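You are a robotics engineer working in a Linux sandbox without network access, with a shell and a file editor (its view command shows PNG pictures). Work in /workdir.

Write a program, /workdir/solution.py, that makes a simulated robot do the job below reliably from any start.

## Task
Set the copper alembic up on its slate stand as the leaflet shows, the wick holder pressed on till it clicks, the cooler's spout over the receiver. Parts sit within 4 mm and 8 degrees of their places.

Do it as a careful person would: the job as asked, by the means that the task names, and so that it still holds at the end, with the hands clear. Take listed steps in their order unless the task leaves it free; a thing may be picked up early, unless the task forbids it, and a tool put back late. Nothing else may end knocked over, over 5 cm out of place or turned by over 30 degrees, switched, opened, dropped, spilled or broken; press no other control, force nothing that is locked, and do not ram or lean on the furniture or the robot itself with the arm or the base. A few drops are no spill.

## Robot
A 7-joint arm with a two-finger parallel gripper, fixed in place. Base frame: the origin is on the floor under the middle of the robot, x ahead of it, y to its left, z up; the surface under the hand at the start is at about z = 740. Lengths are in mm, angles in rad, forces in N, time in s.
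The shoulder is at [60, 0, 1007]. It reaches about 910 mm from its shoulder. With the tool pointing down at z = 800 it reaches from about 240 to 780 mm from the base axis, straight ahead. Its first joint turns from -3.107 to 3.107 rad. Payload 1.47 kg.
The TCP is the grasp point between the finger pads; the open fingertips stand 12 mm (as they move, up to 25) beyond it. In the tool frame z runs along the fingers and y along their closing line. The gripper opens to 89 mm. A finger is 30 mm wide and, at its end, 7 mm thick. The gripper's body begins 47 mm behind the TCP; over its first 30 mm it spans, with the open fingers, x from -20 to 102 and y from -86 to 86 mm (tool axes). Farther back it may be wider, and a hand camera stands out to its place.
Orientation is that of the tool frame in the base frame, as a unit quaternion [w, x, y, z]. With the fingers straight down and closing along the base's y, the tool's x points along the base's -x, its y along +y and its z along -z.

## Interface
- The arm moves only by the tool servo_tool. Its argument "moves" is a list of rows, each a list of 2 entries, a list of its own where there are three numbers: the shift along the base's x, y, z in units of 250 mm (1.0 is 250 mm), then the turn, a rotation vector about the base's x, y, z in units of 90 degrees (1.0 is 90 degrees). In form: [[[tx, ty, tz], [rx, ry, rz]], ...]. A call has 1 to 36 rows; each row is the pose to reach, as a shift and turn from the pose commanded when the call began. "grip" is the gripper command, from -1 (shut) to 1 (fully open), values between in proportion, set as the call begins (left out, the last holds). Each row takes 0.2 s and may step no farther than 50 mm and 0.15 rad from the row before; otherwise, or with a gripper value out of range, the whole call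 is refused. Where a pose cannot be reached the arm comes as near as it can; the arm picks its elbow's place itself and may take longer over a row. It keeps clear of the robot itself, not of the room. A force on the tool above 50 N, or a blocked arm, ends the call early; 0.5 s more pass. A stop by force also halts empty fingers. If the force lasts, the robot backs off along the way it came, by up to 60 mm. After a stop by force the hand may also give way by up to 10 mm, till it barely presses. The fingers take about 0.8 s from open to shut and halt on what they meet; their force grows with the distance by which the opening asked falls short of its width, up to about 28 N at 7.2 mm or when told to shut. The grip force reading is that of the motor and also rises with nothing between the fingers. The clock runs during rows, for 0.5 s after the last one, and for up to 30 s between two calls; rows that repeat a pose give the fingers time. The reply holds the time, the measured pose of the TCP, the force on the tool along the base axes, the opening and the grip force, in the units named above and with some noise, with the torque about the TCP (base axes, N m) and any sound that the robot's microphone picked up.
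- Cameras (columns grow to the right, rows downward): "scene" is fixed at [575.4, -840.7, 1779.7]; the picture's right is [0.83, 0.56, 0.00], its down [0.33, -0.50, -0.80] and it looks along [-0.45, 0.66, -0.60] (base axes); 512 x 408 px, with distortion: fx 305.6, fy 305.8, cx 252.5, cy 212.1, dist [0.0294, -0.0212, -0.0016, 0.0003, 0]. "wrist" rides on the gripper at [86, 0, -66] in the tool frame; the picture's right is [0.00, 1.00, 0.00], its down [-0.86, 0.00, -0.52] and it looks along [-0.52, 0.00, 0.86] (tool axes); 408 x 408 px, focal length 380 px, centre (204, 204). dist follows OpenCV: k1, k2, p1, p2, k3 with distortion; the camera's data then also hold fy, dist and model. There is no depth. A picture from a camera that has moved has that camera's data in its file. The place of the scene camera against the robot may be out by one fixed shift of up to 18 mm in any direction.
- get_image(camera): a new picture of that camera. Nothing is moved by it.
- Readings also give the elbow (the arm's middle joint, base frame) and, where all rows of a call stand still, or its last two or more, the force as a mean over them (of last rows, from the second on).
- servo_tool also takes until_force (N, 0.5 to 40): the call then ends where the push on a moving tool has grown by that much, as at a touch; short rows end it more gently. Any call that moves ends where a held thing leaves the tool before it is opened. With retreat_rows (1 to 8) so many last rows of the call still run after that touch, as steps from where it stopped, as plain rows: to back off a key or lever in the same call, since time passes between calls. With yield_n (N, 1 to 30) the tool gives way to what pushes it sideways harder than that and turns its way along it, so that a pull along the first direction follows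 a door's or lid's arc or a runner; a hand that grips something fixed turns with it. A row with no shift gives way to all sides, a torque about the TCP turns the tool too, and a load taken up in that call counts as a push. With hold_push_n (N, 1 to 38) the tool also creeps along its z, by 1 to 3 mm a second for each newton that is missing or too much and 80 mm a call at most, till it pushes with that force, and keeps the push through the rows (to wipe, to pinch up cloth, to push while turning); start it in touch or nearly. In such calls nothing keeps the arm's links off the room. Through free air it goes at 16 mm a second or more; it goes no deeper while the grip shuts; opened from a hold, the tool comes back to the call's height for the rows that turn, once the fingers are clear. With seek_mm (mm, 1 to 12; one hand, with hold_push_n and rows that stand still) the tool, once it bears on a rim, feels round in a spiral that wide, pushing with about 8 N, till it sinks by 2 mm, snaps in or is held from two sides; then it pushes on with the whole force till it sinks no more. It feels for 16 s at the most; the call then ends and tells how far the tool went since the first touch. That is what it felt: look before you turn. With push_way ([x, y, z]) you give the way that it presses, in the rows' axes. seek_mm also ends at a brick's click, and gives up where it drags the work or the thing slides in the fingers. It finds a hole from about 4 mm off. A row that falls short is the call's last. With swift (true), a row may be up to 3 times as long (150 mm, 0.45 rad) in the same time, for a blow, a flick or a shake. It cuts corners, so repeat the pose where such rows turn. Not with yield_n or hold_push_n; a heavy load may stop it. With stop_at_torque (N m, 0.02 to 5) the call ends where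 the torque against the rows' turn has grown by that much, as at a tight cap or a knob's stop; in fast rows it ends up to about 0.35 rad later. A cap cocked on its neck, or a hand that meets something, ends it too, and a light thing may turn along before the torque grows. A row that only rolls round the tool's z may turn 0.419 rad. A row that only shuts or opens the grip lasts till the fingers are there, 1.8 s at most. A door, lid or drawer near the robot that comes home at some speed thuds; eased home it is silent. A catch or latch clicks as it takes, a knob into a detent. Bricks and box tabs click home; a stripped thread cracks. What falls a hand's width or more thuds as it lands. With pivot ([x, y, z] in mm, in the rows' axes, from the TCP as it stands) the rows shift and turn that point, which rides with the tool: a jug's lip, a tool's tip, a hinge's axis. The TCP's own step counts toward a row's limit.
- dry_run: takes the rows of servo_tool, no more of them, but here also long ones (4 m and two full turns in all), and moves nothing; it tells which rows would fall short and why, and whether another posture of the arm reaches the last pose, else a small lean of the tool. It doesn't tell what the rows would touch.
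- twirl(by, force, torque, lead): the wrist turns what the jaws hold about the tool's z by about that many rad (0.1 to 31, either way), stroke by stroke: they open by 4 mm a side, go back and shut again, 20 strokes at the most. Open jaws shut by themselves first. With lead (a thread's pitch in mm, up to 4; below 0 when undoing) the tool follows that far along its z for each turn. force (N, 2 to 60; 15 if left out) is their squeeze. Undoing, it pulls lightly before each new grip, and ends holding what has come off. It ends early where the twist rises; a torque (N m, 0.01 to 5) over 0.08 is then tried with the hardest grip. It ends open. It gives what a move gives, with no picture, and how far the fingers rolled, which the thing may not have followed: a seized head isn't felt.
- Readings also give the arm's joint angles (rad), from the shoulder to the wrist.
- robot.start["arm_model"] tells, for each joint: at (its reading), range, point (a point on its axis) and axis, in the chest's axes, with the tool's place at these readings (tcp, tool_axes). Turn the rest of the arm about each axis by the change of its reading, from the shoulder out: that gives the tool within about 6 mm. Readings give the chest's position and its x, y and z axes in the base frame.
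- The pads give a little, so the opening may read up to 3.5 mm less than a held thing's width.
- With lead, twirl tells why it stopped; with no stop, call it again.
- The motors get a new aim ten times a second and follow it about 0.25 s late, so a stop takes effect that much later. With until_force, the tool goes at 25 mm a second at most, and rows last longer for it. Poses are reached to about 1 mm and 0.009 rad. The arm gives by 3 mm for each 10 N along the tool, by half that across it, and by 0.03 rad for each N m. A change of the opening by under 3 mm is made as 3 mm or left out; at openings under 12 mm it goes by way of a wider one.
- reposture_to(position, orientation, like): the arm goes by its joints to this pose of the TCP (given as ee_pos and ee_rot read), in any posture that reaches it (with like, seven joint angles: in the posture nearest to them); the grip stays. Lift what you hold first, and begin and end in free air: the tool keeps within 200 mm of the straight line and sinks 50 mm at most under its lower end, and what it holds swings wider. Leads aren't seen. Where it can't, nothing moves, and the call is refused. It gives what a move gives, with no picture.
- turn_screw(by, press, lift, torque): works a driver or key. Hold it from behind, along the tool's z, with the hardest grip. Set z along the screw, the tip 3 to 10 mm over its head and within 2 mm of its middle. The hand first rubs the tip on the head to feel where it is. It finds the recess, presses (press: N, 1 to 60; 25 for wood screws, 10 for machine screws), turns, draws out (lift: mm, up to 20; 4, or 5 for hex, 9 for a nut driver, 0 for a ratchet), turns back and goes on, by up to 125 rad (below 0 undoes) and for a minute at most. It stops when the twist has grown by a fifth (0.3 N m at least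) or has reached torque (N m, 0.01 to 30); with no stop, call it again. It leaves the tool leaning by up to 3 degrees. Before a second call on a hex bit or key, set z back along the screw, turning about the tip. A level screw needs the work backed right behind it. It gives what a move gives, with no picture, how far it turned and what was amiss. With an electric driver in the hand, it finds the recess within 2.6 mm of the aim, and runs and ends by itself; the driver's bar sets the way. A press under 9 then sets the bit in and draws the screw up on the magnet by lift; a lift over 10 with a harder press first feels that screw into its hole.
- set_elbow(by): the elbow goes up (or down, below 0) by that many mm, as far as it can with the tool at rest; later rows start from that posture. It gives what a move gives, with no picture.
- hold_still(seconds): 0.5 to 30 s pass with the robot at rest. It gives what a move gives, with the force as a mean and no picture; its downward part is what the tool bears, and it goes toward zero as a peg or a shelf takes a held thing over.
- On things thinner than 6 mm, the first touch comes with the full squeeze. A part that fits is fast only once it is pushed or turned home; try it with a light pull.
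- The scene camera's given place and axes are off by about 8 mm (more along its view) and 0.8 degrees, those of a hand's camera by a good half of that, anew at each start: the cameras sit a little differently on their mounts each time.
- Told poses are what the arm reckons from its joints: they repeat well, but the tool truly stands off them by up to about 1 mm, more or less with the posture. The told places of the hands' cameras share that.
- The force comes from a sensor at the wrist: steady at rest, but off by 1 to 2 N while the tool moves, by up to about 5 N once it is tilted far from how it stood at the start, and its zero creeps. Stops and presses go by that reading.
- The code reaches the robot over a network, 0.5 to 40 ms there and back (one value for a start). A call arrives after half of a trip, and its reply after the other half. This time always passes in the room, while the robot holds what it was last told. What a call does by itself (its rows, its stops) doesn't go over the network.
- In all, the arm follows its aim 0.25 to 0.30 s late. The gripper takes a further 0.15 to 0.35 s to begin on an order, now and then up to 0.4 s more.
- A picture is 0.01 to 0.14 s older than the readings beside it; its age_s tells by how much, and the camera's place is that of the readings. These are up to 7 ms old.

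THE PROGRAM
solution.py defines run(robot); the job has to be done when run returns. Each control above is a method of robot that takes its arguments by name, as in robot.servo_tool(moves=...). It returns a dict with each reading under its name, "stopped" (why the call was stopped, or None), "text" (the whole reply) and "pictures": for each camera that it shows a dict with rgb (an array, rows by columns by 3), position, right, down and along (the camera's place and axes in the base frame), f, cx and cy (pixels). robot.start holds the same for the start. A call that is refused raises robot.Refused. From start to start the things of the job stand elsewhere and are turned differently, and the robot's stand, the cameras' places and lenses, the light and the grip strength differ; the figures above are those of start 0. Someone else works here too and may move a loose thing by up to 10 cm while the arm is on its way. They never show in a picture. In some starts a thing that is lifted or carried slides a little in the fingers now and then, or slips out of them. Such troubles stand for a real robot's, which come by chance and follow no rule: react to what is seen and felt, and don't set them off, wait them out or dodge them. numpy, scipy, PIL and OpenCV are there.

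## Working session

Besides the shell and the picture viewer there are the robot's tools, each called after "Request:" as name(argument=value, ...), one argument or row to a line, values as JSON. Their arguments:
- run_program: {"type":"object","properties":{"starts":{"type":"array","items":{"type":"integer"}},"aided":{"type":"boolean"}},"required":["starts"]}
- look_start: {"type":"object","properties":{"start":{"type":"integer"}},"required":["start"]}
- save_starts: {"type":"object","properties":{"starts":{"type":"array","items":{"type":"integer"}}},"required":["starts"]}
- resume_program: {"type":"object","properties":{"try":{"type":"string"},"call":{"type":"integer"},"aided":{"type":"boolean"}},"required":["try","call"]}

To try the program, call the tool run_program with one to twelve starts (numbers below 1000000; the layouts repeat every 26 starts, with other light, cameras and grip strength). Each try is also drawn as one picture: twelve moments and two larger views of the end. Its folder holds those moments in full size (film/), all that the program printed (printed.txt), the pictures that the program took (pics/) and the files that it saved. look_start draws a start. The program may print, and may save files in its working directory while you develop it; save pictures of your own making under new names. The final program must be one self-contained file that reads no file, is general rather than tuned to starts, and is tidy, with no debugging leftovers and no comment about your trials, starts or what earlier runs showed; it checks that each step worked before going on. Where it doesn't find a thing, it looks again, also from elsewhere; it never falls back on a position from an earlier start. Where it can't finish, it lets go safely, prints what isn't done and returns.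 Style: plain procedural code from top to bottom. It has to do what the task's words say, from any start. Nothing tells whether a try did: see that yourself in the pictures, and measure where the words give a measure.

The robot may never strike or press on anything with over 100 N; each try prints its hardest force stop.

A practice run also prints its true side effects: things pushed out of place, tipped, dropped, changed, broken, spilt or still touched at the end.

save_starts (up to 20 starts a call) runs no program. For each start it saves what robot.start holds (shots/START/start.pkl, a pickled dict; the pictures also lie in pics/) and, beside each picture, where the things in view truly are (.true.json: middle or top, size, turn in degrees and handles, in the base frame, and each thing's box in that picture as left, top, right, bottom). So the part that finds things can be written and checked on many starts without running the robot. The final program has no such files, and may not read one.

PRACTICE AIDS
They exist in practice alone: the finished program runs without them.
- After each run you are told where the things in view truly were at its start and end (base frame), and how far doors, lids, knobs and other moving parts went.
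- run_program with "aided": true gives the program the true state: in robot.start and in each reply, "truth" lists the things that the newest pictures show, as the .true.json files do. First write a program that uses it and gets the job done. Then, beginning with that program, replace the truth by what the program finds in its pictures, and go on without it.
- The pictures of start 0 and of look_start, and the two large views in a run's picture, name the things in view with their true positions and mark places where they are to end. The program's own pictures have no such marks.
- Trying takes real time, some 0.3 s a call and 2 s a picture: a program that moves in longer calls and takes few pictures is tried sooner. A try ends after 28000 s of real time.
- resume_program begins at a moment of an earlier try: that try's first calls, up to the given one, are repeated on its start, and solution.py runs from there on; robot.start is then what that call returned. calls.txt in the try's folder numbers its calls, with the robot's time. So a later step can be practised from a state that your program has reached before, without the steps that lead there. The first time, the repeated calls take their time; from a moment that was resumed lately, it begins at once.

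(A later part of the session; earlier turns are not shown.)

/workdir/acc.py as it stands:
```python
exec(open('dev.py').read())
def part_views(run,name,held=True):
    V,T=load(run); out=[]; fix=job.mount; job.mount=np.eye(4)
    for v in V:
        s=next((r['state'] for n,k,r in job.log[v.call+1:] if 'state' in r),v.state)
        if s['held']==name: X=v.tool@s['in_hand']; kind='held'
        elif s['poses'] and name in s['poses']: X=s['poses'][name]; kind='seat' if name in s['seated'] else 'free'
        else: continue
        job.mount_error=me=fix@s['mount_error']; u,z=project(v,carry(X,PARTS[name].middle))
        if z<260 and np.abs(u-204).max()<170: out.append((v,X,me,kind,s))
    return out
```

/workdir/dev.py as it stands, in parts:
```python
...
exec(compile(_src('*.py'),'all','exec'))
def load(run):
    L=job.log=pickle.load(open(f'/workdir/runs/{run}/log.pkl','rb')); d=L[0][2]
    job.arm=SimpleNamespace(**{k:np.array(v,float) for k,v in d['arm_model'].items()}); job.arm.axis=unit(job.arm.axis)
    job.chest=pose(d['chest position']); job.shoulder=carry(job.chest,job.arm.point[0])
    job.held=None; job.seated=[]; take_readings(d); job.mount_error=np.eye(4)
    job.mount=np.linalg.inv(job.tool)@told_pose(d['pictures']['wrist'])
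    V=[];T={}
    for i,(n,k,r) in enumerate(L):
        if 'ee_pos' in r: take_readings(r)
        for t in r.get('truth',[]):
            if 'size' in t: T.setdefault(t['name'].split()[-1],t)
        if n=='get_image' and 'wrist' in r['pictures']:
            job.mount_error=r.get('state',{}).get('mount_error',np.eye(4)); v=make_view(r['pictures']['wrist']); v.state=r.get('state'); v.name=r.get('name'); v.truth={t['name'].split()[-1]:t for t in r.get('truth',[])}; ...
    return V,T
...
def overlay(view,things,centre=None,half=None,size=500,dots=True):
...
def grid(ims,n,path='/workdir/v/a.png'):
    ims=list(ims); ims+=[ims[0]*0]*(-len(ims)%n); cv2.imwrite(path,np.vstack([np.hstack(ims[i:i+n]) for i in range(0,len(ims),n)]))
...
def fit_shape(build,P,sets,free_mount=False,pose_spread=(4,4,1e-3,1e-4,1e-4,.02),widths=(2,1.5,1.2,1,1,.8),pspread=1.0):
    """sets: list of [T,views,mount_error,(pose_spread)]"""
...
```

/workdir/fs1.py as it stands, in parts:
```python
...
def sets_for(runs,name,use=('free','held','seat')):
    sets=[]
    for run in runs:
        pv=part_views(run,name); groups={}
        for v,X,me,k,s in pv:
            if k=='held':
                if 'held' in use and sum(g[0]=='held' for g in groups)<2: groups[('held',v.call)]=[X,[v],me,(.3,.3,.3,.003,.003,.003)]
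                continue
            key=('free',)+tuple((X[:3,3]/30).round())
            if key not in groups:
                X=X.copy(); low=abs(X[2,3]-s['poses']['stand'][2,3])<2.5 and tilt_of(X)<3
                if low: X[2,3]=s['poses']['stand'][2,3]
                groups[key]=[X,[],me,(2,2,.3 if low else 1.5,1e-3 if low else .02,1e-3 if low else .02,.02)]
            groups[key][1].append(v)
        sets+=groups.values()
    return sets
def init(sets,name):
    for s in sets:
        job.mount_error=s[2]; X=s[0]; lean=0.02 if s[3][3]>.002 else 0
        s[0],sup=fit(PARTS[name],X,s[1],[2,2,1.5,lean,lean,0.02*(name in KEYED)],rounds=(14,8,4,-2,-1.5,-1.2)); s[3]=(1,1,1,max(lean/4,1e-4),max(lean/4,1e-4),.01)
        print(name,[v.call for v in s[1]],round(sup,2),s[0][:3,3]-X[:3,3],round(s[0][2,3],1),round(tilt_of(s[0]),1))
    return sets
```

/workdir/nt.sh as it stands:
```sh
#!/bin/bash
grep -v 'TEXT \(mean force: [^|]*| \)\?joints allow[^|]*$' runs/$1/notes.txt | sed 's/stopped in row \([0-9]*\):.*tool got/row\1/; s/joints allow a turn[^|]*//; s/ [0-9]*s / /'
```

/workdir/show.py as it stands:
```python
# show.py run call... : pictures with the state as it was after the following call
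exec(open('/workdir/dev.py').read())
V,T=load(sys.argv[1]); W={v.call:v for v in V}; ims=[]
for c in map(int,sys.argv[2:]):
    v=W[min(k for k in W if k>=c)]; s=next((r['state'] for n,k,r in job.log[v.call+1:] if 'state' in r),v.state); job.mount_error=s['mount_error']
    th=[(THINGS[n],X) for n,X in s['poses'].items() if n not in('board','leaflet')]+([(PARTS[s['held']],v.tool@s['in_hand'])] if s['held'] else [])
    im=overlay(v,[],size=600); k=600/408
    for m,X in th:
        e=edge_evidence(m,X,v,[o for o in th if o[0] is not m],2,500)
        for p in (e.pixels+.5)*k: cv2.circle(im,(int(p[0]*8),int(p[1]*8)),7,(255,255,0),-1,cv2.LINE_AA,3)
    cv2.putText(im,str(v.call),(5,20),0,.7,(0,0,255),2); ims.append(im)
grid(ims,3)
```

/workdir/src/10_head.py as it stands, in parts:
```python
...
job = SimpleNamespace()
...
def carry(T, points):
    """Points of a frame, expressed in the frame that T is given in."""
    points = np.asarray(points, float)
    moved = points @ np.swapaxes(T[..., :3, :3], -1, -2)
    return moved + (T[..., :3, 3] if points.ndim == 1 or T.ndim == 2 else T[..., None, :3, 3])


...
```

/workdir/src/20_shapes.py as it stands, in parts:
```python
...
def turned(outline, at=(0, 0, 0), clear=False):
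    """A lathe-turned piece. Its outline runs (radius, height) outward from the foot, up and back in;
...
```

```bash
cd /workdir && ./nt.sh 014_start0 | head -70; echo; ./nt.sh 014_start25 | head -70
```

```text
44 surveyed [] []
48 burner located 0.99 <[271.6 270.5 751.7] t0.0>
48 burner plan True 1.04 22 17 <[268.6 266.4 800.5] t180.0> <[-2.94 -4.04 48.7] t180.0>
51 burner before the grip 0.40 0.40 <[271.6 270.5 751.7] t0.0>
54 burner gripped 9.6 22 [0.00 0.20 0.10]
61 burner located 0.09 <[272.0 270.8 750.4] t0.0>
67 burner searched <[332.1 295.2 751.9] t0.0>
73 burner located 0.96 <[332.1 294.9 751.8] t0.0>
73 burner plan True 1.04 22 17 <[328.3 291.7 800.5] t180.0> <[-3.83 -3.21 48.7] t180.0>
76 burner before the grip 0.40 0.40 <[332.1 294.9 751.7] t0.0>
79 burner gripped 21.2 22 [-0.10 -0.20 1.00]
81 burner in hand 0.37 [-0.20 0.08 0.01] [-0.04 -0.08 0.00]
85 burner in hand 0.35 [-0.00 -0.04 0.09] [-0.01 -0.06 -0.00]
85 burner base seen 0.42 [-0.30 -0.02 0.00]
89 burner lowered True [-0.35 -0.01 0.64] [-0.20 -0.40 0.30] [0.10 -0.10 -0.30]
97 burner checked 0.34 [-0.43 -0.50 0.76] 0.05 0
103 wick holder located 1.18 <[537.5 175.8 751.1] t0.0>
103 wick holder plan True 2.31 22 17 <[537.5 175.8 784.5] t168.8> <[-0.03 -0.01 33.5] t168.7>
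108 wick holder before the grip 0.49 0.49 <[537.3 175.7 751.4] t0.0>
111 wick holder gripped 22.0 22 [0.00 0.10 0.20]
113 wick holder in hand 0.52 [-0.10 0.11 -0.09] [0.01 0.02 -0.00]
117 wick holder in hand 0.51 [-0.01 0.05 0.00] [0.01 0.03 -0.00]
117 wick holder base seen 0.35 [0.06 -0.26 0.01]
121 wick holder lowered True [0.57 -0.03 6.3] [0.10 -0.10 1.20] [-0.20 -0.10 -0.10]
122 wick holder bore [0.57 0.57 5.7] [0.22 -0.20 -0.00] [0.00 -0.70 5.6]
125 wick holder in hand 0.50 [0.00 -0.01 0.02] [0.01 0.02 -0.00]
125 wick holder base seen 0.35 [0.19 -0.42 0.01]
129 wick holder lowered True [0.73 0.82 6.5] [0.00 0.00 1.80] [-0.10 0.00 -0.10]
130 wick holder bore [0.63 0.82 5.5] [-0.08 0.14 -0.02] [0.40 -0.40 5.8]
131 wick holder bore [0.63 0.92 5.5] [-0.19 0.36 0.03] [-0.50 -1.10 4.90]
134 wick holder in hand 0.51 [-0.01 0.00 0.01] [0.01 0.02 -0.00]
134 wick holder base seen 0.35 [-0.06 -0.52 0.01]
138 wick holder lowered True [-0.13 0.50 6.7] [-1.30 0.30 1.60] [-0.20 0.10 -0.20]
139 wick holder bore [-0.83 1.00 5.3] [0.20 -0.09 0.02] [-2.30 -0.30 5.8]
140 wick holder bore [-0.93 1.00 5.3] [0.26 -0.20 -0.03] [-0.20 0.20 3.70]
143 wick holder in hand 0.50 [-0.21 -0.15 -0.20] [-0.03 0.01 0.00]
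143 wick holder base seen 0.35 [0.80 -0.54 0.01]
147 wick holder lowered True [-0.12 0.06 6.0] [-0.40 -0.30 0.20] [-0.20 0.20 0.00]
148 wick holder bore [0.08 0.06 5.8] [-0.02 0.01 -0.11] [0.40 -0.10 3.50]
151 wick holder in hand 0.49 [-0.03 -0.02 -0.05] [-0.03 0.02 0.01]
151 wick holder base seen 0.35 [0.84 -0.13 0.00]
155 wick holder lowered True [-0.21 0.06 6.9] [0.80 0.10 1.40] [-0.20 0.10 0.00]
156 wick holder bore [0.99 -0.04 5.6] [0.09 -0.22 0.13] [0.80 0.30 3.60]
157 wick holder bore [0.99 0.16 5.3] [0.09 -0.22 0.13] [0.40 -0.50 5.5]
160 wick holder in hand 0.49 [-0.02 0.09 -0.04] [-0.03 0.02 0.01]
160 wick holder base seen 0.35 [0.06 -0.22 0.01]
164 wick holder lowered True [-0.28 1.29 5.9] [-0.40 0.30 1.20] [-0.20 0.10 -0.30]
165 wick holder bore [0.02 0.89 5.2] [0.18 -0.21 0.00] [0.20 0.60 4.20]
166 wick holder bore [-0.08 0.79 5.2] [0.18 -0.21 0.00] [0.30 0.70 4.20]
172 wick holder in hand 0.49 [-0.12 0.01 -0.07] [-0.01 -0.02 0.00]
175 wick holder lowered True [-0.01 0.61 -0.12] [0.00 0.40 0.60] [-0.20 0.10 -0.20]
183 wick holder located 1.19 <[-0.43 595.4 740.0] t0.2>
183 wick holder plan True 2.24 22 17 <[-0.48 595.3 773.5] t168.9> <[-0.03 -0.00 33.5] t168.7>
186 wick holder before the grip 0.48 0.48 <[-0.34 595.4 739.9] t0.2>
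189 wick holder gripped 22.0 22 [0.00 0.60 0.40]
191 wick holder in hand 0.50 [0.08 0.01 0.12] [-0.00 -0.01 0.00]
194 wick holder in hand 0.51 [0.00 0.02 0.02] [-0.01 0.01 0.00]
194 wick holder base seen 0.36 [0.40 -0.58 0.01]
198 wick holder lowered True [0.19 0.97 6.6] [-0.20 0.40 1.20] [-0.30 0.40 -0.20]
199 wick holder bore [0.09 0.57 5.8] [0.12 -0.08 0.00] [-0.80 -0.20 4.80]
200 wick holder bore [0.19 0.57 5.8] [0.12 -0.08 0.00] [-0.70 0.00 4.60]
203 wick holder in hand 0.52 [-0.02 0.01 0.01] [-0.00 0.01 0.00]
203 wick holder base seen 0.36 [0.35 -0.39 0.01]
207 wick holder lowered True [0.64 0.96 6.7] [-0.20 0.50 1.00] [-0.10 0.40 -0.40]
208 wick holder bore [0.44 0.96 5.8] [0.08 -0.26 -0.14] [-0.10 0.20 5.3]
209 wick holder bore [0.34 0.96 5.8] [0.08 -0.26 -0.14] [0.30 0.60 3.50]
212 wick holder in hand 0.52 [-0.01 0.02 0.01] [-0.01 0.01 0.00]
212 wick holder base seen 0.35 [0.25 -0.32 0.01]
216 wick holder lowered True [-0.15 0.25 6.5] [-0.40 0.50 0.40] [-0.20 0.40 0.10]
217 wick holder bore [-1.85 0.85 5.8] [0.28 -0.13 -0.01] [-0.80 1.60 2.90]

48 surveyed [] []
52 burner located 0.08 <[391.0 229.4 754.6] t0.0>
58 burner searched <[426.4 270.6 753.0] t0.0>
64 burner located 0.91 <[426.2 270.7 753.5] t0.0>
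64 burner plan True 1.03 22 17 <[422.0 267.9 802.2] t180.0> <[-4.12 -2.84 48.7] t180.0>
67 burner before the grip 0.38 0.38 <[426.2 270.7 753.4] t0.0>
70 burner gripped 20.9 22 [0.10 -0.20 0.50]
72 burner in hand 0.34 [-0.27 -0.07 -0.17] [-0.06 -0.06 -0.00]
76 burner in hand 0.33 [-0.04 -0.02 0.01] [-0.01 -0.05 -0.00]
76 burner base seen 0.40 [0.04 0.07 0.01]
80 burner lowered True [0.20 -0.49 0.76] [-0.20 -0.10 0.30] [0.10 0.00 -0.20]
88 burner checked 0.34 [0.67 -0.48 0.12] 1.41 0
94 wick holder located 1.15 <[435.8 181.8 753.3] t0.0>
94 wick holder plan True 2.26 22 17 <[435.8 181.8 786.8] t168.8> <[-0.03 -0.00 33.5] t168.7>
97 wick holder before the grip 0.45 0.45 <[435.8 181.8 753.3] t0.0>
100 wick holder gripped 21.7 22 [0.30 -0.20 0.30]
102 wick holder in hand 0.44 [-0.04 -0.14 -0.02] [-0.00 0.02 -0.00]
106 wick holder in hand 0.47 [0.00 -0.05 0.04] [-0.00 0.02 -0.00]
106 wick holder base seen 0.36 [-0.35 -0.09 0.01]
110 wick holder lowered True [0.58 0.83 6.9] [0.00 -0.30 2.10] [0.30 -0.10 0.30]
111 wick holder bore [0.38 0.73 5.9] [0.20 -0.22 -0.04] [0.40 -0.30 5.5]
112 wick holder bore [0.28 0.73 5.9] [0.20 -0.22 -0.04] [0.40 -0.30 5.6]
115 wick holder in hand 0.47 [-0.01 0.00 0.03] [0.00 0.01 -0.00]
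115 wick holder base seen 0.35 [-0.49 0.26 0.01]
119 wick holder lowered True [0.71 1.47 6.5] [0.30 0.10 1.50] [0.40 0.10 0.00]
120 wick holder bore [0.71 1.37 6.0] [-0.25 -0.30 -0.05] [-0.70 -0.40 5.0]
123 wick holder in hand 0.47 [-0.03 0.10 -0.02] [0.01 0.02 -0.00]
123 wick holder base seen 0.34 [-0.58 0.49 0.00]
127 wick holder lowered True [-0.35 0.74 7.3] [-0.40 1.00 1.60] [0.10 -0.10 0.10]
128 wick holder bore [-0.55 1.24 6.1] [0.45 -0.12 0.05] [-0.10 1.50 5.0]
129 wick holder bore [-0.45 1.24 6.0] [0.34 -0.18 -0.09] [-0.20 0.30 5.3]
132 wick holder in hand 0.47 [-0.00 -0.03 0.02] [0.01 0.01 -0.00]
132 wick holder base seen 0.35 [-0.53 0.28 0.01]
136 wick holder lowered True [0.58 0.06 6.5] [0.10 -0.20 0.70] [0.50 0.00 -0.10]
137 wick holder bore [1.08 -0.94 6.0] [0.15 -0.01 -0.11] [0.90 -0.40 3.80]
140 wick holder in hand 0.47 [-0.03 -0.06 0.00] [0.01 0.01 -0.00]
140 wick holder base seen 0.34 [-0.79 0.33 0.00]
144 wick holder lowered True [0.97 0.22 7.2] [1.10 -0.60 2.10] [0.30 0.00 0.20]
145 wick holder bore [1.57 -0.18 5.8] [0.18 -0.01 -0.00] [-0.50 -0.60 6.0]
146 wick holder bore [1.57 -0.18 5.7] [0.18 -0.01 -0.00] [-0.10 -0.10 4.40]
149 wick holder in hand 0.46 [-0.05 -0.01 0.01] [0.01 -0.00 -0.00]
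149 wick holder base seen 0.34 [-0.96 0.56 0.00]
153 wick holder lowered True [-0.08 1.65 6.9] [-0.60 1.30 2.50] [0.30 -0.30 0.10]
154 wick holder bore [0.22 1.85 5.8] [-0.23 0.06 0.01] [-1.40 -0.20 5.9]
155 wick holder bore [0.12 1.65 5.8] [-0.08 -0.25 0.03] [-0.30 0.30 5.8]
161 wick holder in hand 0.45 [-0.06 -0.08 -0.01] [0.01 0.00 -0.00]
164 wick holder lowered True [0.65 0.50 0.23] [0.10 -0.10 0.60] [-0.10 -0.20 0.50]
172 wick holder located 1.14 <[91.7 573.5 741.4] t0.0>
172 wick holder plan True 2.24 22 17 <[91.7 573.5 774.9] t168.8> <[-0.00 -0.03 33.5] t168.7>
175 wick holder before the grip 0.46 0.46 <[91.5 573.6 741.3] t0.0>
178 wick holder gripped 22.0 22 [0.20 0.20 0.30]
180 wick holder in hand 0.45 [-0.11 -0.24 -0.07] [-0.00 -0.01 -0.00]
184 wick holder in hand 0.47 [-0.01 0.04 0.04] [0.00 -0.00 0.00]
184 wick holder base seen 0.34 [-0.70 0.20 0.01]
188 wick holder lowered True [0.12 1.02 6.6] [0.20 0.10 1.40] [0.10 0.10 0.10]
189 wick holder bore [0.62 1.22 6.0] [-0.07 0.07 -0.01] [-0.30 -0.50 4.80]
192 wick holder in hand 0.47 [-0.03 0.04 0.01] [0.01 0.00 -0.00]
192 wick holder base seen 0.35 [-0.70 0.04 0.01]
196 wick holder lowered True [0.24 0.14 7.1] [0.20 -0.20 1.30] [0.10 0.20 0.10]
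197 wick holder bore [0.24 0.34 6.0] [0.52 -0.28 -0.06] [0.30 -0.10 4.60]
198 wick holder bore [0.24 0.44 6.0] [0.37 -0.23 -0.06] [-0.10 0.70 5.3]
201 wick holder in hand 0.47 [-0.02 -0.03 0.01] [-0.00 0.01 0.00]
201 wick holder base seen 0.35 [-0.62 -0.03 0.01]
205 wick holder lowered True [-0.29 0.70 6.9] [-0.50 0.80 1.70] [0.10 -0.10 0.10]
206 wick holder bore [-0.79 1.40 5.9] [0.27 -0.29 0.10] [0.20 0.50 5.3]
207 wick holder bore [-0.89 1.30 5.9] [0.22 -0.19 0.10] [0.50 0.90 3.60]
210 wick holder in hand 0.48 [-0.06 0.05 -0.01] [-0.00 -0.00 0.00]
210 wick holder base seen 0.34 [-0.35 -0.21 0.01]
214 wick holder lowered True [0.56 0.30 6.4] [-0.40 -0.50 0.70] [0.20 -0.30 0.00]
215 wick holder bore [1.26 -0.70 6.3] [-0.01 0.22 -0.08] [1.00 -0.30 3.40]
```

```bash
cd /workdir && ./nt.sh 014_start9 | grep -v 'wick holder \(in hand\|base seen\|lowered\)' | awk '{printf "%s\n", substr($0,1,150)}' | grep -v 'bore .* [56]\.[0-9]\] \[' | head -120; echo; ./nt.sh 014_start25 | tail -12;  ./nt.sh 014_start0 | grep 'bore' | awk '{print $7}' | tr -d ']' | tr '\n' ' '
```

```text
40 surveyed [] []
44 burner located 0.96 <[438.2 242.8 752.1] t0.0>
44 burner plan True 1.04 22 17 <[433.9 240.2 800.8] t180.0> <[-4.28 -2.58 48.7] t180.0>
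47 burner before the grip 0.36 0.37 <[438.2 242.8 751.9] t0.0>
50 burner gripped 21.6 22 [0.10 -0.30 -0.10]
52 burner in hand 0.35 [-0.09 0.08 0.12] [-0.02 -0.08 0.00]
54 burner in hand 0.34 [0.00 0.02 0.07] [-0.01 -0.07 0.00]
54 burner base seen 0.41 [0.48 -0.40 0.00]
58 burner lowered True [0.01 0.46 0.70] [0.20 0.10 0.30] [0.20 -0.10 -0.50]
66 burner checked 0.36 [0.35 0.71 1.37] 0.45 0
70 wick holder located 1.16 <[426.2 438.7 751.9] t0.0>
70 wick holder plan True 2.25 22 17 <[426.2 438.7 785.4] t168.7> <[0.03 0.02 33.5] t168.7>
73 wick holder before the grip 0.46 0.46 <[426.3 438.6 752.0] t0.0>
76 wick holder gripped 21.9 22 [0.00 -0.10 0.10]
148 wick holder located 1.05 <[160.0 571.6 739.8] t0.0>
148 wick holder plan True 2.26 22 17 <[160.0 571.6 773.3] t168.7> <[0.03 0.02 33.5] t168.7>
151 wick holder before the grip 0.46 0.46 <[160.1 571.6 739.8] t0.0>
154 wick holder gripped 21.6 22 [-0.40 0.20 -0.20]
224 wick holder located 1.07 <[159.6 571.2 739.3] t0.1>
224 wick holder plan True 2.27 22 17 <[159.6 571.1 772.8] t168.9> <[-0.03 -0.01 33.5] t168.7>
227 wick holder before the grip 0.45 0.45 <[159.5 571.2 739.2] t0.1>
230 wick holder gripped 21.6 22 [0.00 0.00 -0.60]
300 wick holder located 1.13 <[160.3 572.1 739.8] t0.2>
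300 wick holder plan True 2.25 22 17 <[160.2 572.2 773.3] t168.6> <[-0.03 -0.01 33.5] t168.7>
303 wick holder before the grip 0.45 0.45 <[160.3 572.1 739.8] t0.2>
306 wick holder gripped 21.9 22 [-0.30 -0.30 0.00]
370 TROUBLE the wick holder won't sit in its place
413 burner checked 0.35 [-0.41 -0.56 0.90] 0.22 0
413 surveyed [burner] []
418 wick holder located 1.03 <[159.9 571.1 740.1] t0.0>
418 wick holder plan True 2.25 22 17 <[159.9 571.1 773.6] t168.7> <[-0.01 -0.03 33.5] t168.7>
421 wick holder before the grip 0.46 0.46 <[159.9 571.1 740.1] t0.0>
424 wick holder gripped 21.6 22 [0.00 -0.90 0.50]
493 wick holder located 1.13 <[160.4 571.7 740.0] t0.2>
493 wick holder plan True 2.26 22 17 <[160.5 571.6 773.5] t168.8> <[-0.00 -0.03 33.5] t168.7>
496 wick holder before the grip 0.46 0.46 <[160.4 571.7 740.0] t0.2>
499 wick holder gripped 21.6 22 [0.10 -0.70 0.50]
572 wick holder located 1.12 <[160.4 571.2 740.1] t0.0>
572 wick holder plan True 2.25 22 17 <[160.4 571.2 773.5] t168.7> <[-0.00 -0.03 33.5] t168.7>
575 wick holder before the grip 0.46 0.46 <[160.4 571.2 739.9] t0.0>
578 wick holder gripped 21.6 22 [0.20 -0.80 0.30]
623 wick holder bore [1.67 0.59 4.99] [-0.12 -0.21 0.02] [1.30 0.00 3.90]
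624 wick holder bore [1.87 0.69 4.89] [-0.33 -0.06 0.02] [0.30 -1.40 4.60]
625 pressed 10 [0.30 0.30 -1.50] [-0.60 -2.00 8.9]
626 TEXT heard: snap
626 pressed 16 [0.70 0.80 -5.5] [-2.20 -2.70 15.9]
634 wick holder checked 0.47 [-0.51 1.54 0.10] 0.40 0
638 stove located 0.99 <[331.6 372.9 752.8] t0.0>
638 stove plan True 0.01 56 17 <[331.6 372.9 794.8] t180.0> <[0.00 0.00 41.9] t180.0>
641 stove before the grip 0.27 0.29 <[331.5 372.7 752.8] t0.0>
644 stove gripped 56.1 56 [0.60 -2.10 1.10]
646 stove in hand 0.45 [2.22 0.14 -2.01] [0.09 -1.35 0.00]
650 stove in hand 0.43 [-0.07 0.08 0.01] [-0.02 -0.03 0.00]
650 stove base seen 0.43 [0.47 0.07 0.00]
654 stove lowered True [0.53 0.55 3.70] [0.40 -0.10 -2.30] [0.00 -0.70 -2.10]
655 stove bore [0.93 0.85 3.30] [-0.37 0.36 0.00] [0.40 -0.20 0.60]
663 stove checked 0.38 [0.70 -0.08 1.24] 1.15 0
667 boiler located 1.10 <[397.0 552.7 752.3] t0.0>
667 boiler plan True 0.10 46 17 <[397.0 552.7 840.5] t180.0> <[0.00 0.00 88.2] t180.0>
670 boiler before the grip 0.42 0.42 <[397.1 552.7 752.3] t0.0>
673 boiler gripped 45.3 46 [0.10 -1.20 -0.20]
675 boiler in hand 0.42 [-0.16 0.04 -0.08] [0.01 -0.09 -0.00]
679 boiler in hand 0.42 [-0.04 -0.03 0.05] [-0.01 -0.11 -0.00]
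679 boiler base seen 0.35 [-0.33 0.32 -0.00]
683 boiler lowered True [0.12 -0.18 1.10] [0.10 -1.00 -1.50] [0.00 -0.80 -2.10]
684 boiler bore [0.12 -0.28 0.90] [-0.05 0.29 -0.00] [-0.90 -1.00 0.20]
692 boiler checked 0.43 [-0.97 -0.84 0.53] 0.57 0
698 column located 1.05 <[540.1 203.4 752.0] t0.0>
698 column plan True 0.01 46 17 <[540.1 203.4 793.9] t180.0> <[0.00 0.00 41.9] t180.0>
702 column before the grip 0.41 0.41 <[540.1 203.2 751.8] t0.0>
705 column gripped 45.6 46 [0.00 -0.60 0.20]
707 column in hand 0.44 [0.17 0.01 0.01] [0.01 0.06 0.00]
711 column in hand 0.45 [0.05 -0.04 0.01] [0.00 0.01 -0.00]
711 column base seen 0.43 [0.00 -0.28 -0.00]
715 column lowered True [0.31 0.33 0.35] [-0.10 -1.30 0.30] [0.20 -1.00 -0.40]
723 column checked 0.42 [0.27 0.17 0.50] 0.20 0
739 herb insert located 1.09 <[577.8 490.5 751.4] t0.0>
739 herb insert plan True 1.95 13.0 17 <[574.5 486.8 817.8] t180.0> <[-3.34 -3.72 66.4] t180.0>
742 herb insert before the grip 0.44 0.44 <[578.0 490.5 751.4] t0.0>
745 herb insert gripped 12.9 13.0 [-0.30 -0.80 0.30]
747 herb insert in hand 0.41 [-0.23 0.30 -0.25] [-0.07 -0.01 0.00]
749 herb insert in hand 0.41 [0.05 0.02 -0.08] [-0.05 0.02 -0.00]
752 herb insert lowered True [-0.09 0.60 -0.30] [-0.10 -0.90 0.50] [-0.40 -0.60 0.10]
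760 herb insert located 1.08 <[160.4 571.7 739.8] t0.2>
760 herb insert plan True 1.72 13.0 17 <[160.3 571.9 806.2] t179.8> <[0.00 0.00 66.4] t180.0>
763 herb insert before the grip 0.42 0.42 <[160.4 571.7 739.8] t0.2>
766 herb insert gripped 12.9 13.0 [-0.40 -1.10 0.40]
768 herb insert in hand 0.41 [-0.16 0.11 -0.15] [-0.04 -0.02 0.00]
772 herb insert in hand 0.41 [0.05 -0.06 -0.06] [0.00 0.04 -0.00]
772 herb insert base seen 0.41 [-0.17 0.03 0.00]
776 herb insert lowered True [0.11 -0.12 4.26] [-0.10 -1.50 1.00] [-0.40 -0.80 0.10]
777 herb insert bore [0.11 -0.22 4.26] [0.18 -0.21 0.04] [0.20 -1.00 5.5]
785 herb insert checked 0.43 [-0.23 0.08 4.34] 0.31 0
789 herb insert located 0.89 <[518.6 370.9 922.0] t0.3>
789 herb insert plan True 1.80 13.0 17 <[518.4 371.2 988.4] t179.7> <[-0.00 0.00 66.4] t180.0>
792 herb insert before the grip 0.44 0.44 <[518.5 371.0 922.0] t0.3>
795 herb insert gripped 12.9 13.0 [0.00 -1.00 0.50]
797 herb insert in hand 0.40 [0.14 -0.13 0.05] [0.06 0.03 0.00]
799 herb insert in hand 0.41 [0.04 -0.04 0.01] [0.06 0.01 0.00]
799 herb insert base seen 0.41 [-0.32 0.11 0.00]
803 herb insert lowered True [-0.14 0.25 4.55] [-0.20 -0.90 0.90] [-0.30 -1.00 0.20]
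804 herb insert bore [-0.24 0.15 4.55] [0.08 -0.37 -0.04] [-0.50 -0.90 4.90]
812 herb insert checked 0.40 [-0.50 -0.35 4.68] 0.67 0
816 herb insert located 0.95 <[492.3 388.9 800.7] t126.0>
816 TROUBLE the hand has no room to take the herb insert

250 wick holder located 1.15 <[91.3 572.2 741.3] t0.0>
250 wick holder plan True 2.25 22 17 <[91.3 572.2 774.8] t168.7> <[-0.01 -0.03 33.5] t168.7>
253 wick holder before the grip 0.46 0.46 <[91.3 572.2 741.4] t0.0>
256 wick holder gripped 21.7 22 [0.00 -0.20 0.80]
258 wick holder in hand 0.45 [0.09 -0.05 0.13] [0.00 -0.00 -0.00]
260 STOPPED reposture_to the held thing left the tool; the commanded pose is now the measured one
260 TEXT heard: thud | stopped: the held thing left the tool; the commanded pose is now the measured one
260 TROUBLE the wick holder slipped out of the fingers
310 burner checked 0.35 [0.28 -0.15 0.87] 0.58 0
310 surveyed [burner] []
317 wick holder located 1.02 <[367.2 557.3 758.0] t56.9>
317 TROUBLE the hand has no room to take the wick holder
5.7 5.5 5.5 5.3 5.3 5.8 5.6 5.3 5.2 5.2 5.8 5.8 5.8 5.8 5.8 5.9 5.5 5.4 5.3 5.3 6.0 6.0 5.9 5.9 5.8 5.6 5.6 5.4 5.7 5.7 5.6 5.5 5.6 5.7 5.7 5.2 5.2 5.3 5.3 6.0 6.0 6.0 6.0 6.1 6.1 5.8 5.5 5.5 5.6 5.6 5.8 5.6 5.6 6.8 6.4 5.5 5.5 5.5 5.5 5.8 5.6 5.6 5.8 5.4 6.1 5.8 5.7 5.8 6.3 6.2 6.0 6.1 6.1 6.2 5.9 5.7 5.8 5.8 
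```

```bash
cd /workdir && export OMP_NUM_THREADS=1 && python3 show.py 014_start9 641 646 650 663 679 711
```

```text
Traceback (most recent call last):
  File "/workdir/show.py", line 3, in <module>
    V,T=load(sys.argv[1]); W={v.call:v for v in V}; ims=[]
        ~~~~^^^^^^^^^^^^^
  File "<string>", line 8, in load
  File "all", line 1009, in take_readings
AttributeError: 'types.SimpleNamespace' object has no attribute 'clicked'
```

View /workdir/v/a.png

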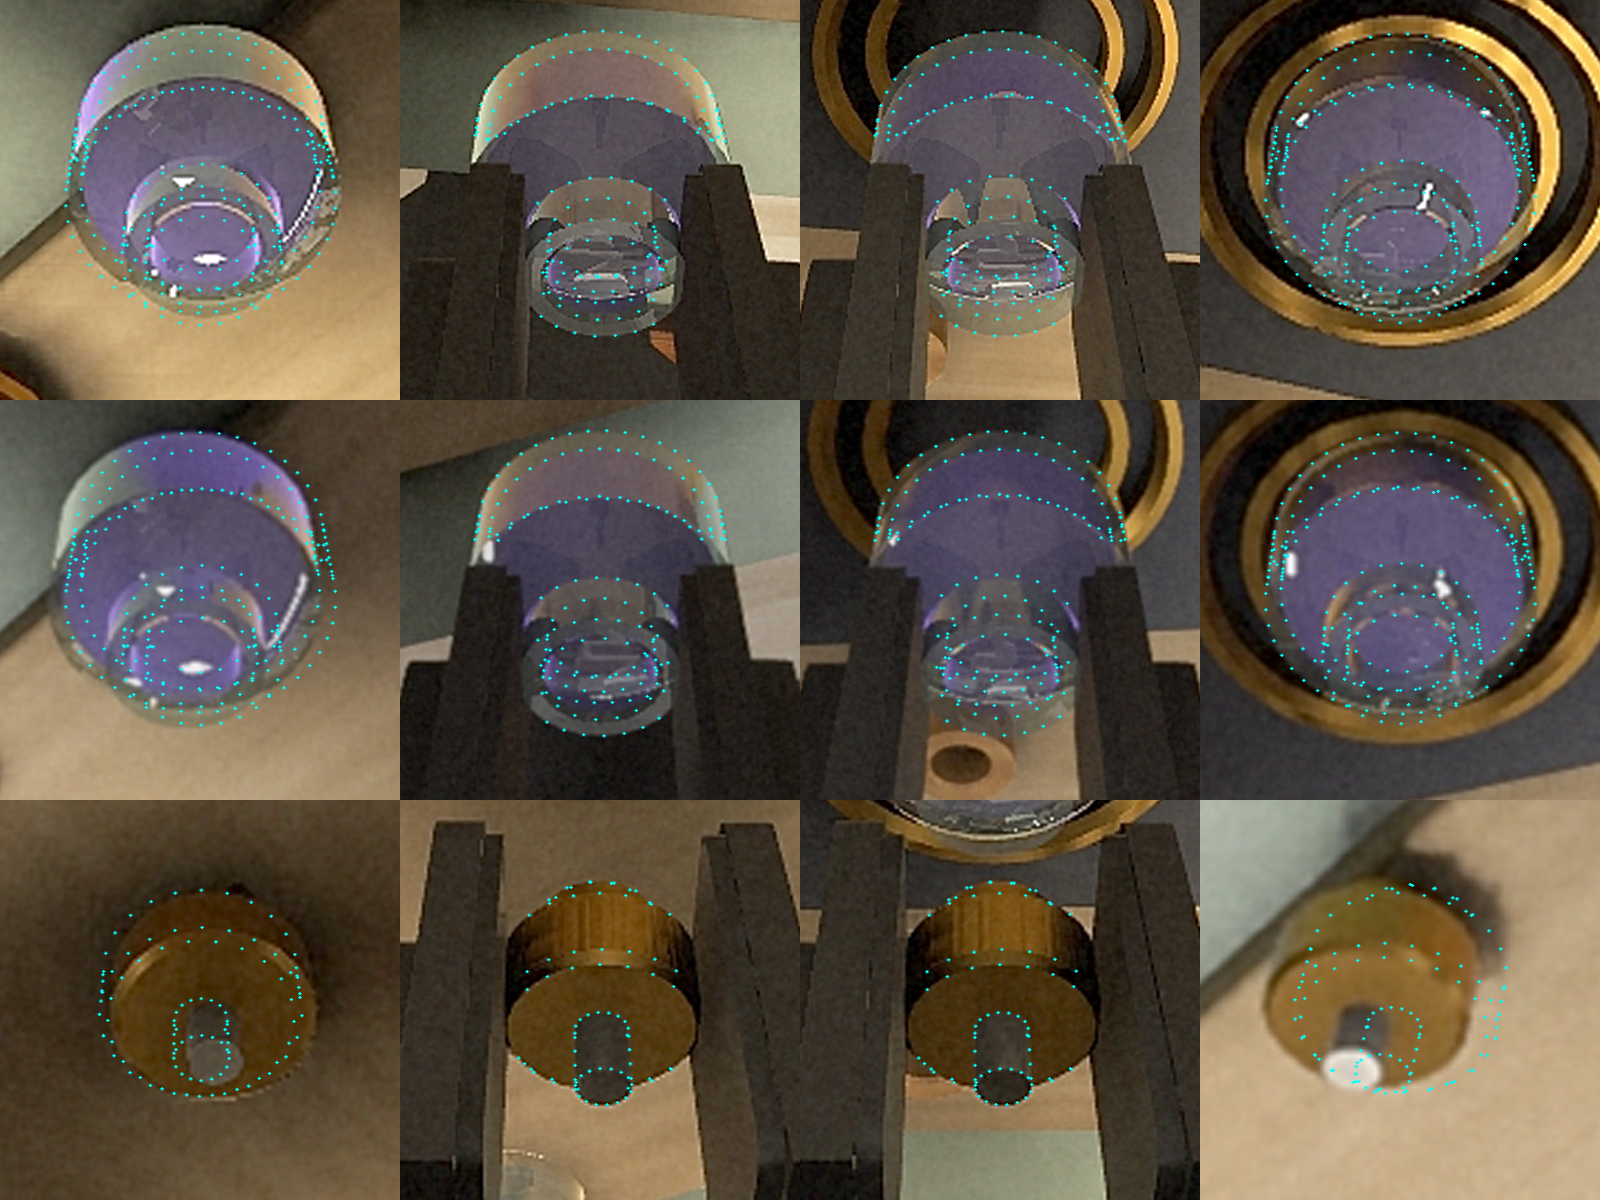

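```bash
cd /workdir && export OMP_NUM_THREADS=1 && python3 - <<'P'
s=open('dev.py').read()
s=s.replace("def load(run):","def load(run,only=None):").replace("job.held=None; job.seated=[];","job.held=None; job.clicked=False; job.seated=[];")
s=s.replace("if n=='get_image' and 'wrist' in r['pictures']:","if n=='get_image' and 'wrist' in r['pictures'] and (only is None or only(i)):")
open('dev.py','w').write(s)
s=open('show.py').read()
s=s.replace("V,T=load(sys.argv[1]);","C=list(map(int,sys.argv[2:])); V,T=load(sys.argv[1],lambda i:any(c<=i<c+8 for c in C));")
s=s.replace("grid(ims,3)","grid(ims,min(3,len(ims)))")
open('show.py','w').write(s)
s=open('acc.py').read()
s=s.replace("def part_views(run,name,held=True):","def part_views(run,name,only=None):").replace("V,T=load(run);","V,T=load(run,only);")
open('acc.py','w').write(s)
s=open('fs1.py').read()
s=s.replace("for run in runs:\n        pv=part_views(run,name)","for run,lo,hi in runs:\n        pv=part_views(run,name,lambda i:lo<=i<=hi)")
open('fs1.py','w').write(s)
P
python3 show.py 014_start9 641 646 650 663 679 711
```

```text
(no output)
```

View /workdir/v/a.png

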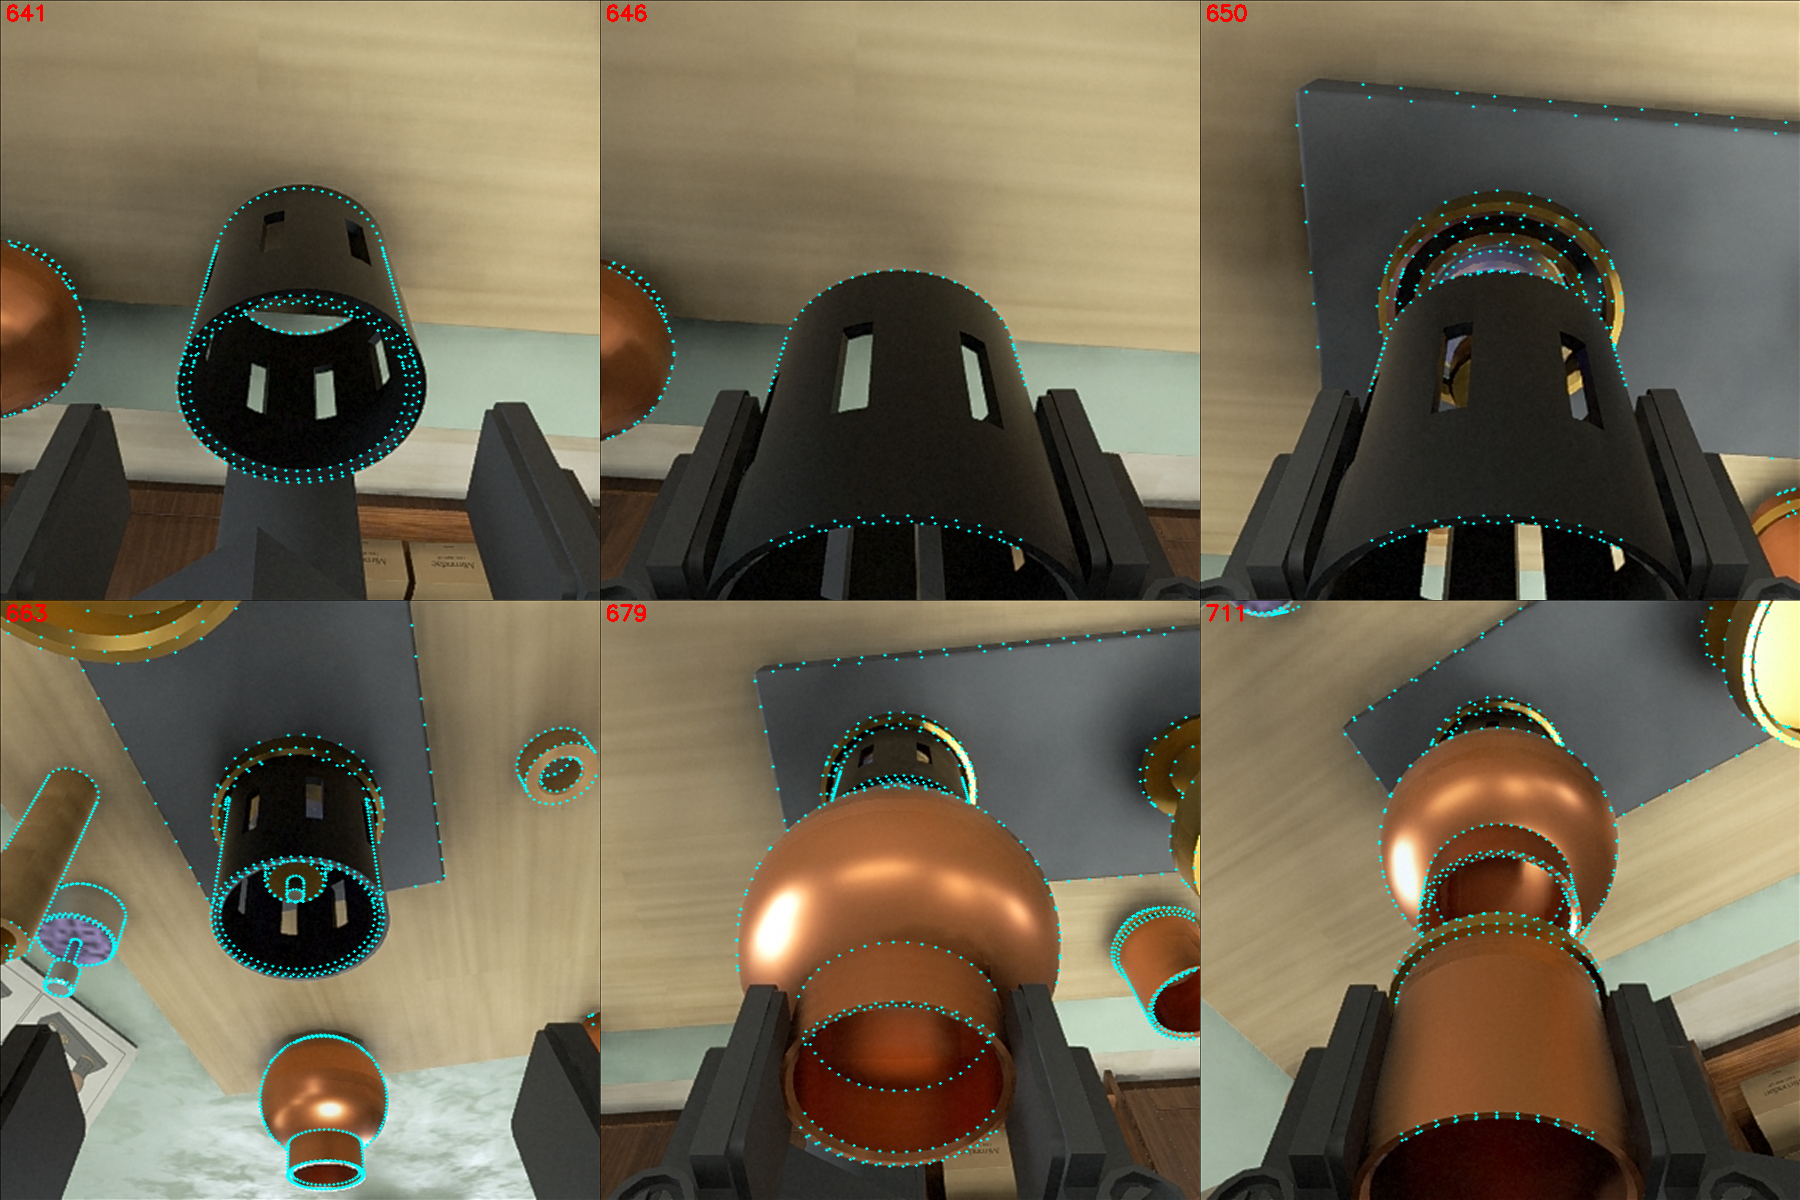

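```bash
cd /workdir && export OMP_NUM_THREADS=1 && python3 - <<'P'
exec(open('fs1.py').read())
V,T=load('014_start9',lambda i:False)
for k,t in T.items(): print(k,t['size'],t.get('middle'),end='; ')
print()
R='014_start9'
def stove(R,H,rc,ri,hc): return mk(turned(["black",(ri,0),(R,0),(R,H),(rc,H),(ri,hc),(ri,0)]))
S=init(sets_for([(R,634,664),('014_start0',20,120),('014_start25',20,110)],'stove'),'stove'); P=fit_shape(stove,dict(R=28.3,H=64,rc=26.8,ri=25.4,hc=62.6),S)
ims=[]
for s in S[:4]:
    job.mount_error=s[2]; v=s[1][-1]; v=SimpleNamespace(**{**v.__dict__,'rgb':(v.rgb*2.5).clip(0,1)}); ims.append(overlay(v,[(stove(**P),s[0])],carry(s[0],[0,0,40]),48,600))
grid(ims,2)
P
```

```text
burner [40.0, 40.0, 32.0] None; stove [56.0, 56.0, 64.0] None; boiler [86.0, 86.0, 82.0] None; column [50.0, 50.0, 58.0] None; insert [38.0, 38.0, 52.0] None; dome [57.0, 56.0, 66.0] None; receiver [36.0, 36.0, 50.0] None; cooler [88.0, 58.0, 74.0] None; coil [50.0, 50.0, 104.0] None; pipe [144.0, 14.0, 124.0] None; holder [22.0, 22.0, 23.0] None; stand [280.0, 110.0, 99.0] None; board [680.0, 280.0, 98.0] None; leaflet [420.0, 193.0, 265.0] None; 
stove [636, 638, 641] 0.35 [0.86 0.57 1.46] 753.3 0.0
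stove [646] 0.45 [0.07 0.13 0.34] 799.3 1.6
stove [650] 0.43 [0.02 0.39 0.68] 804.2 0.4
stove [661, 663] 0.36 [-0.69 -1.36 -1.94] 770.6 0.9
support 0.391 {'R': 28.48, 'H': 64.1, 'rc': 27.18, 'ri': 25.77, 'hc': 62.52}
```

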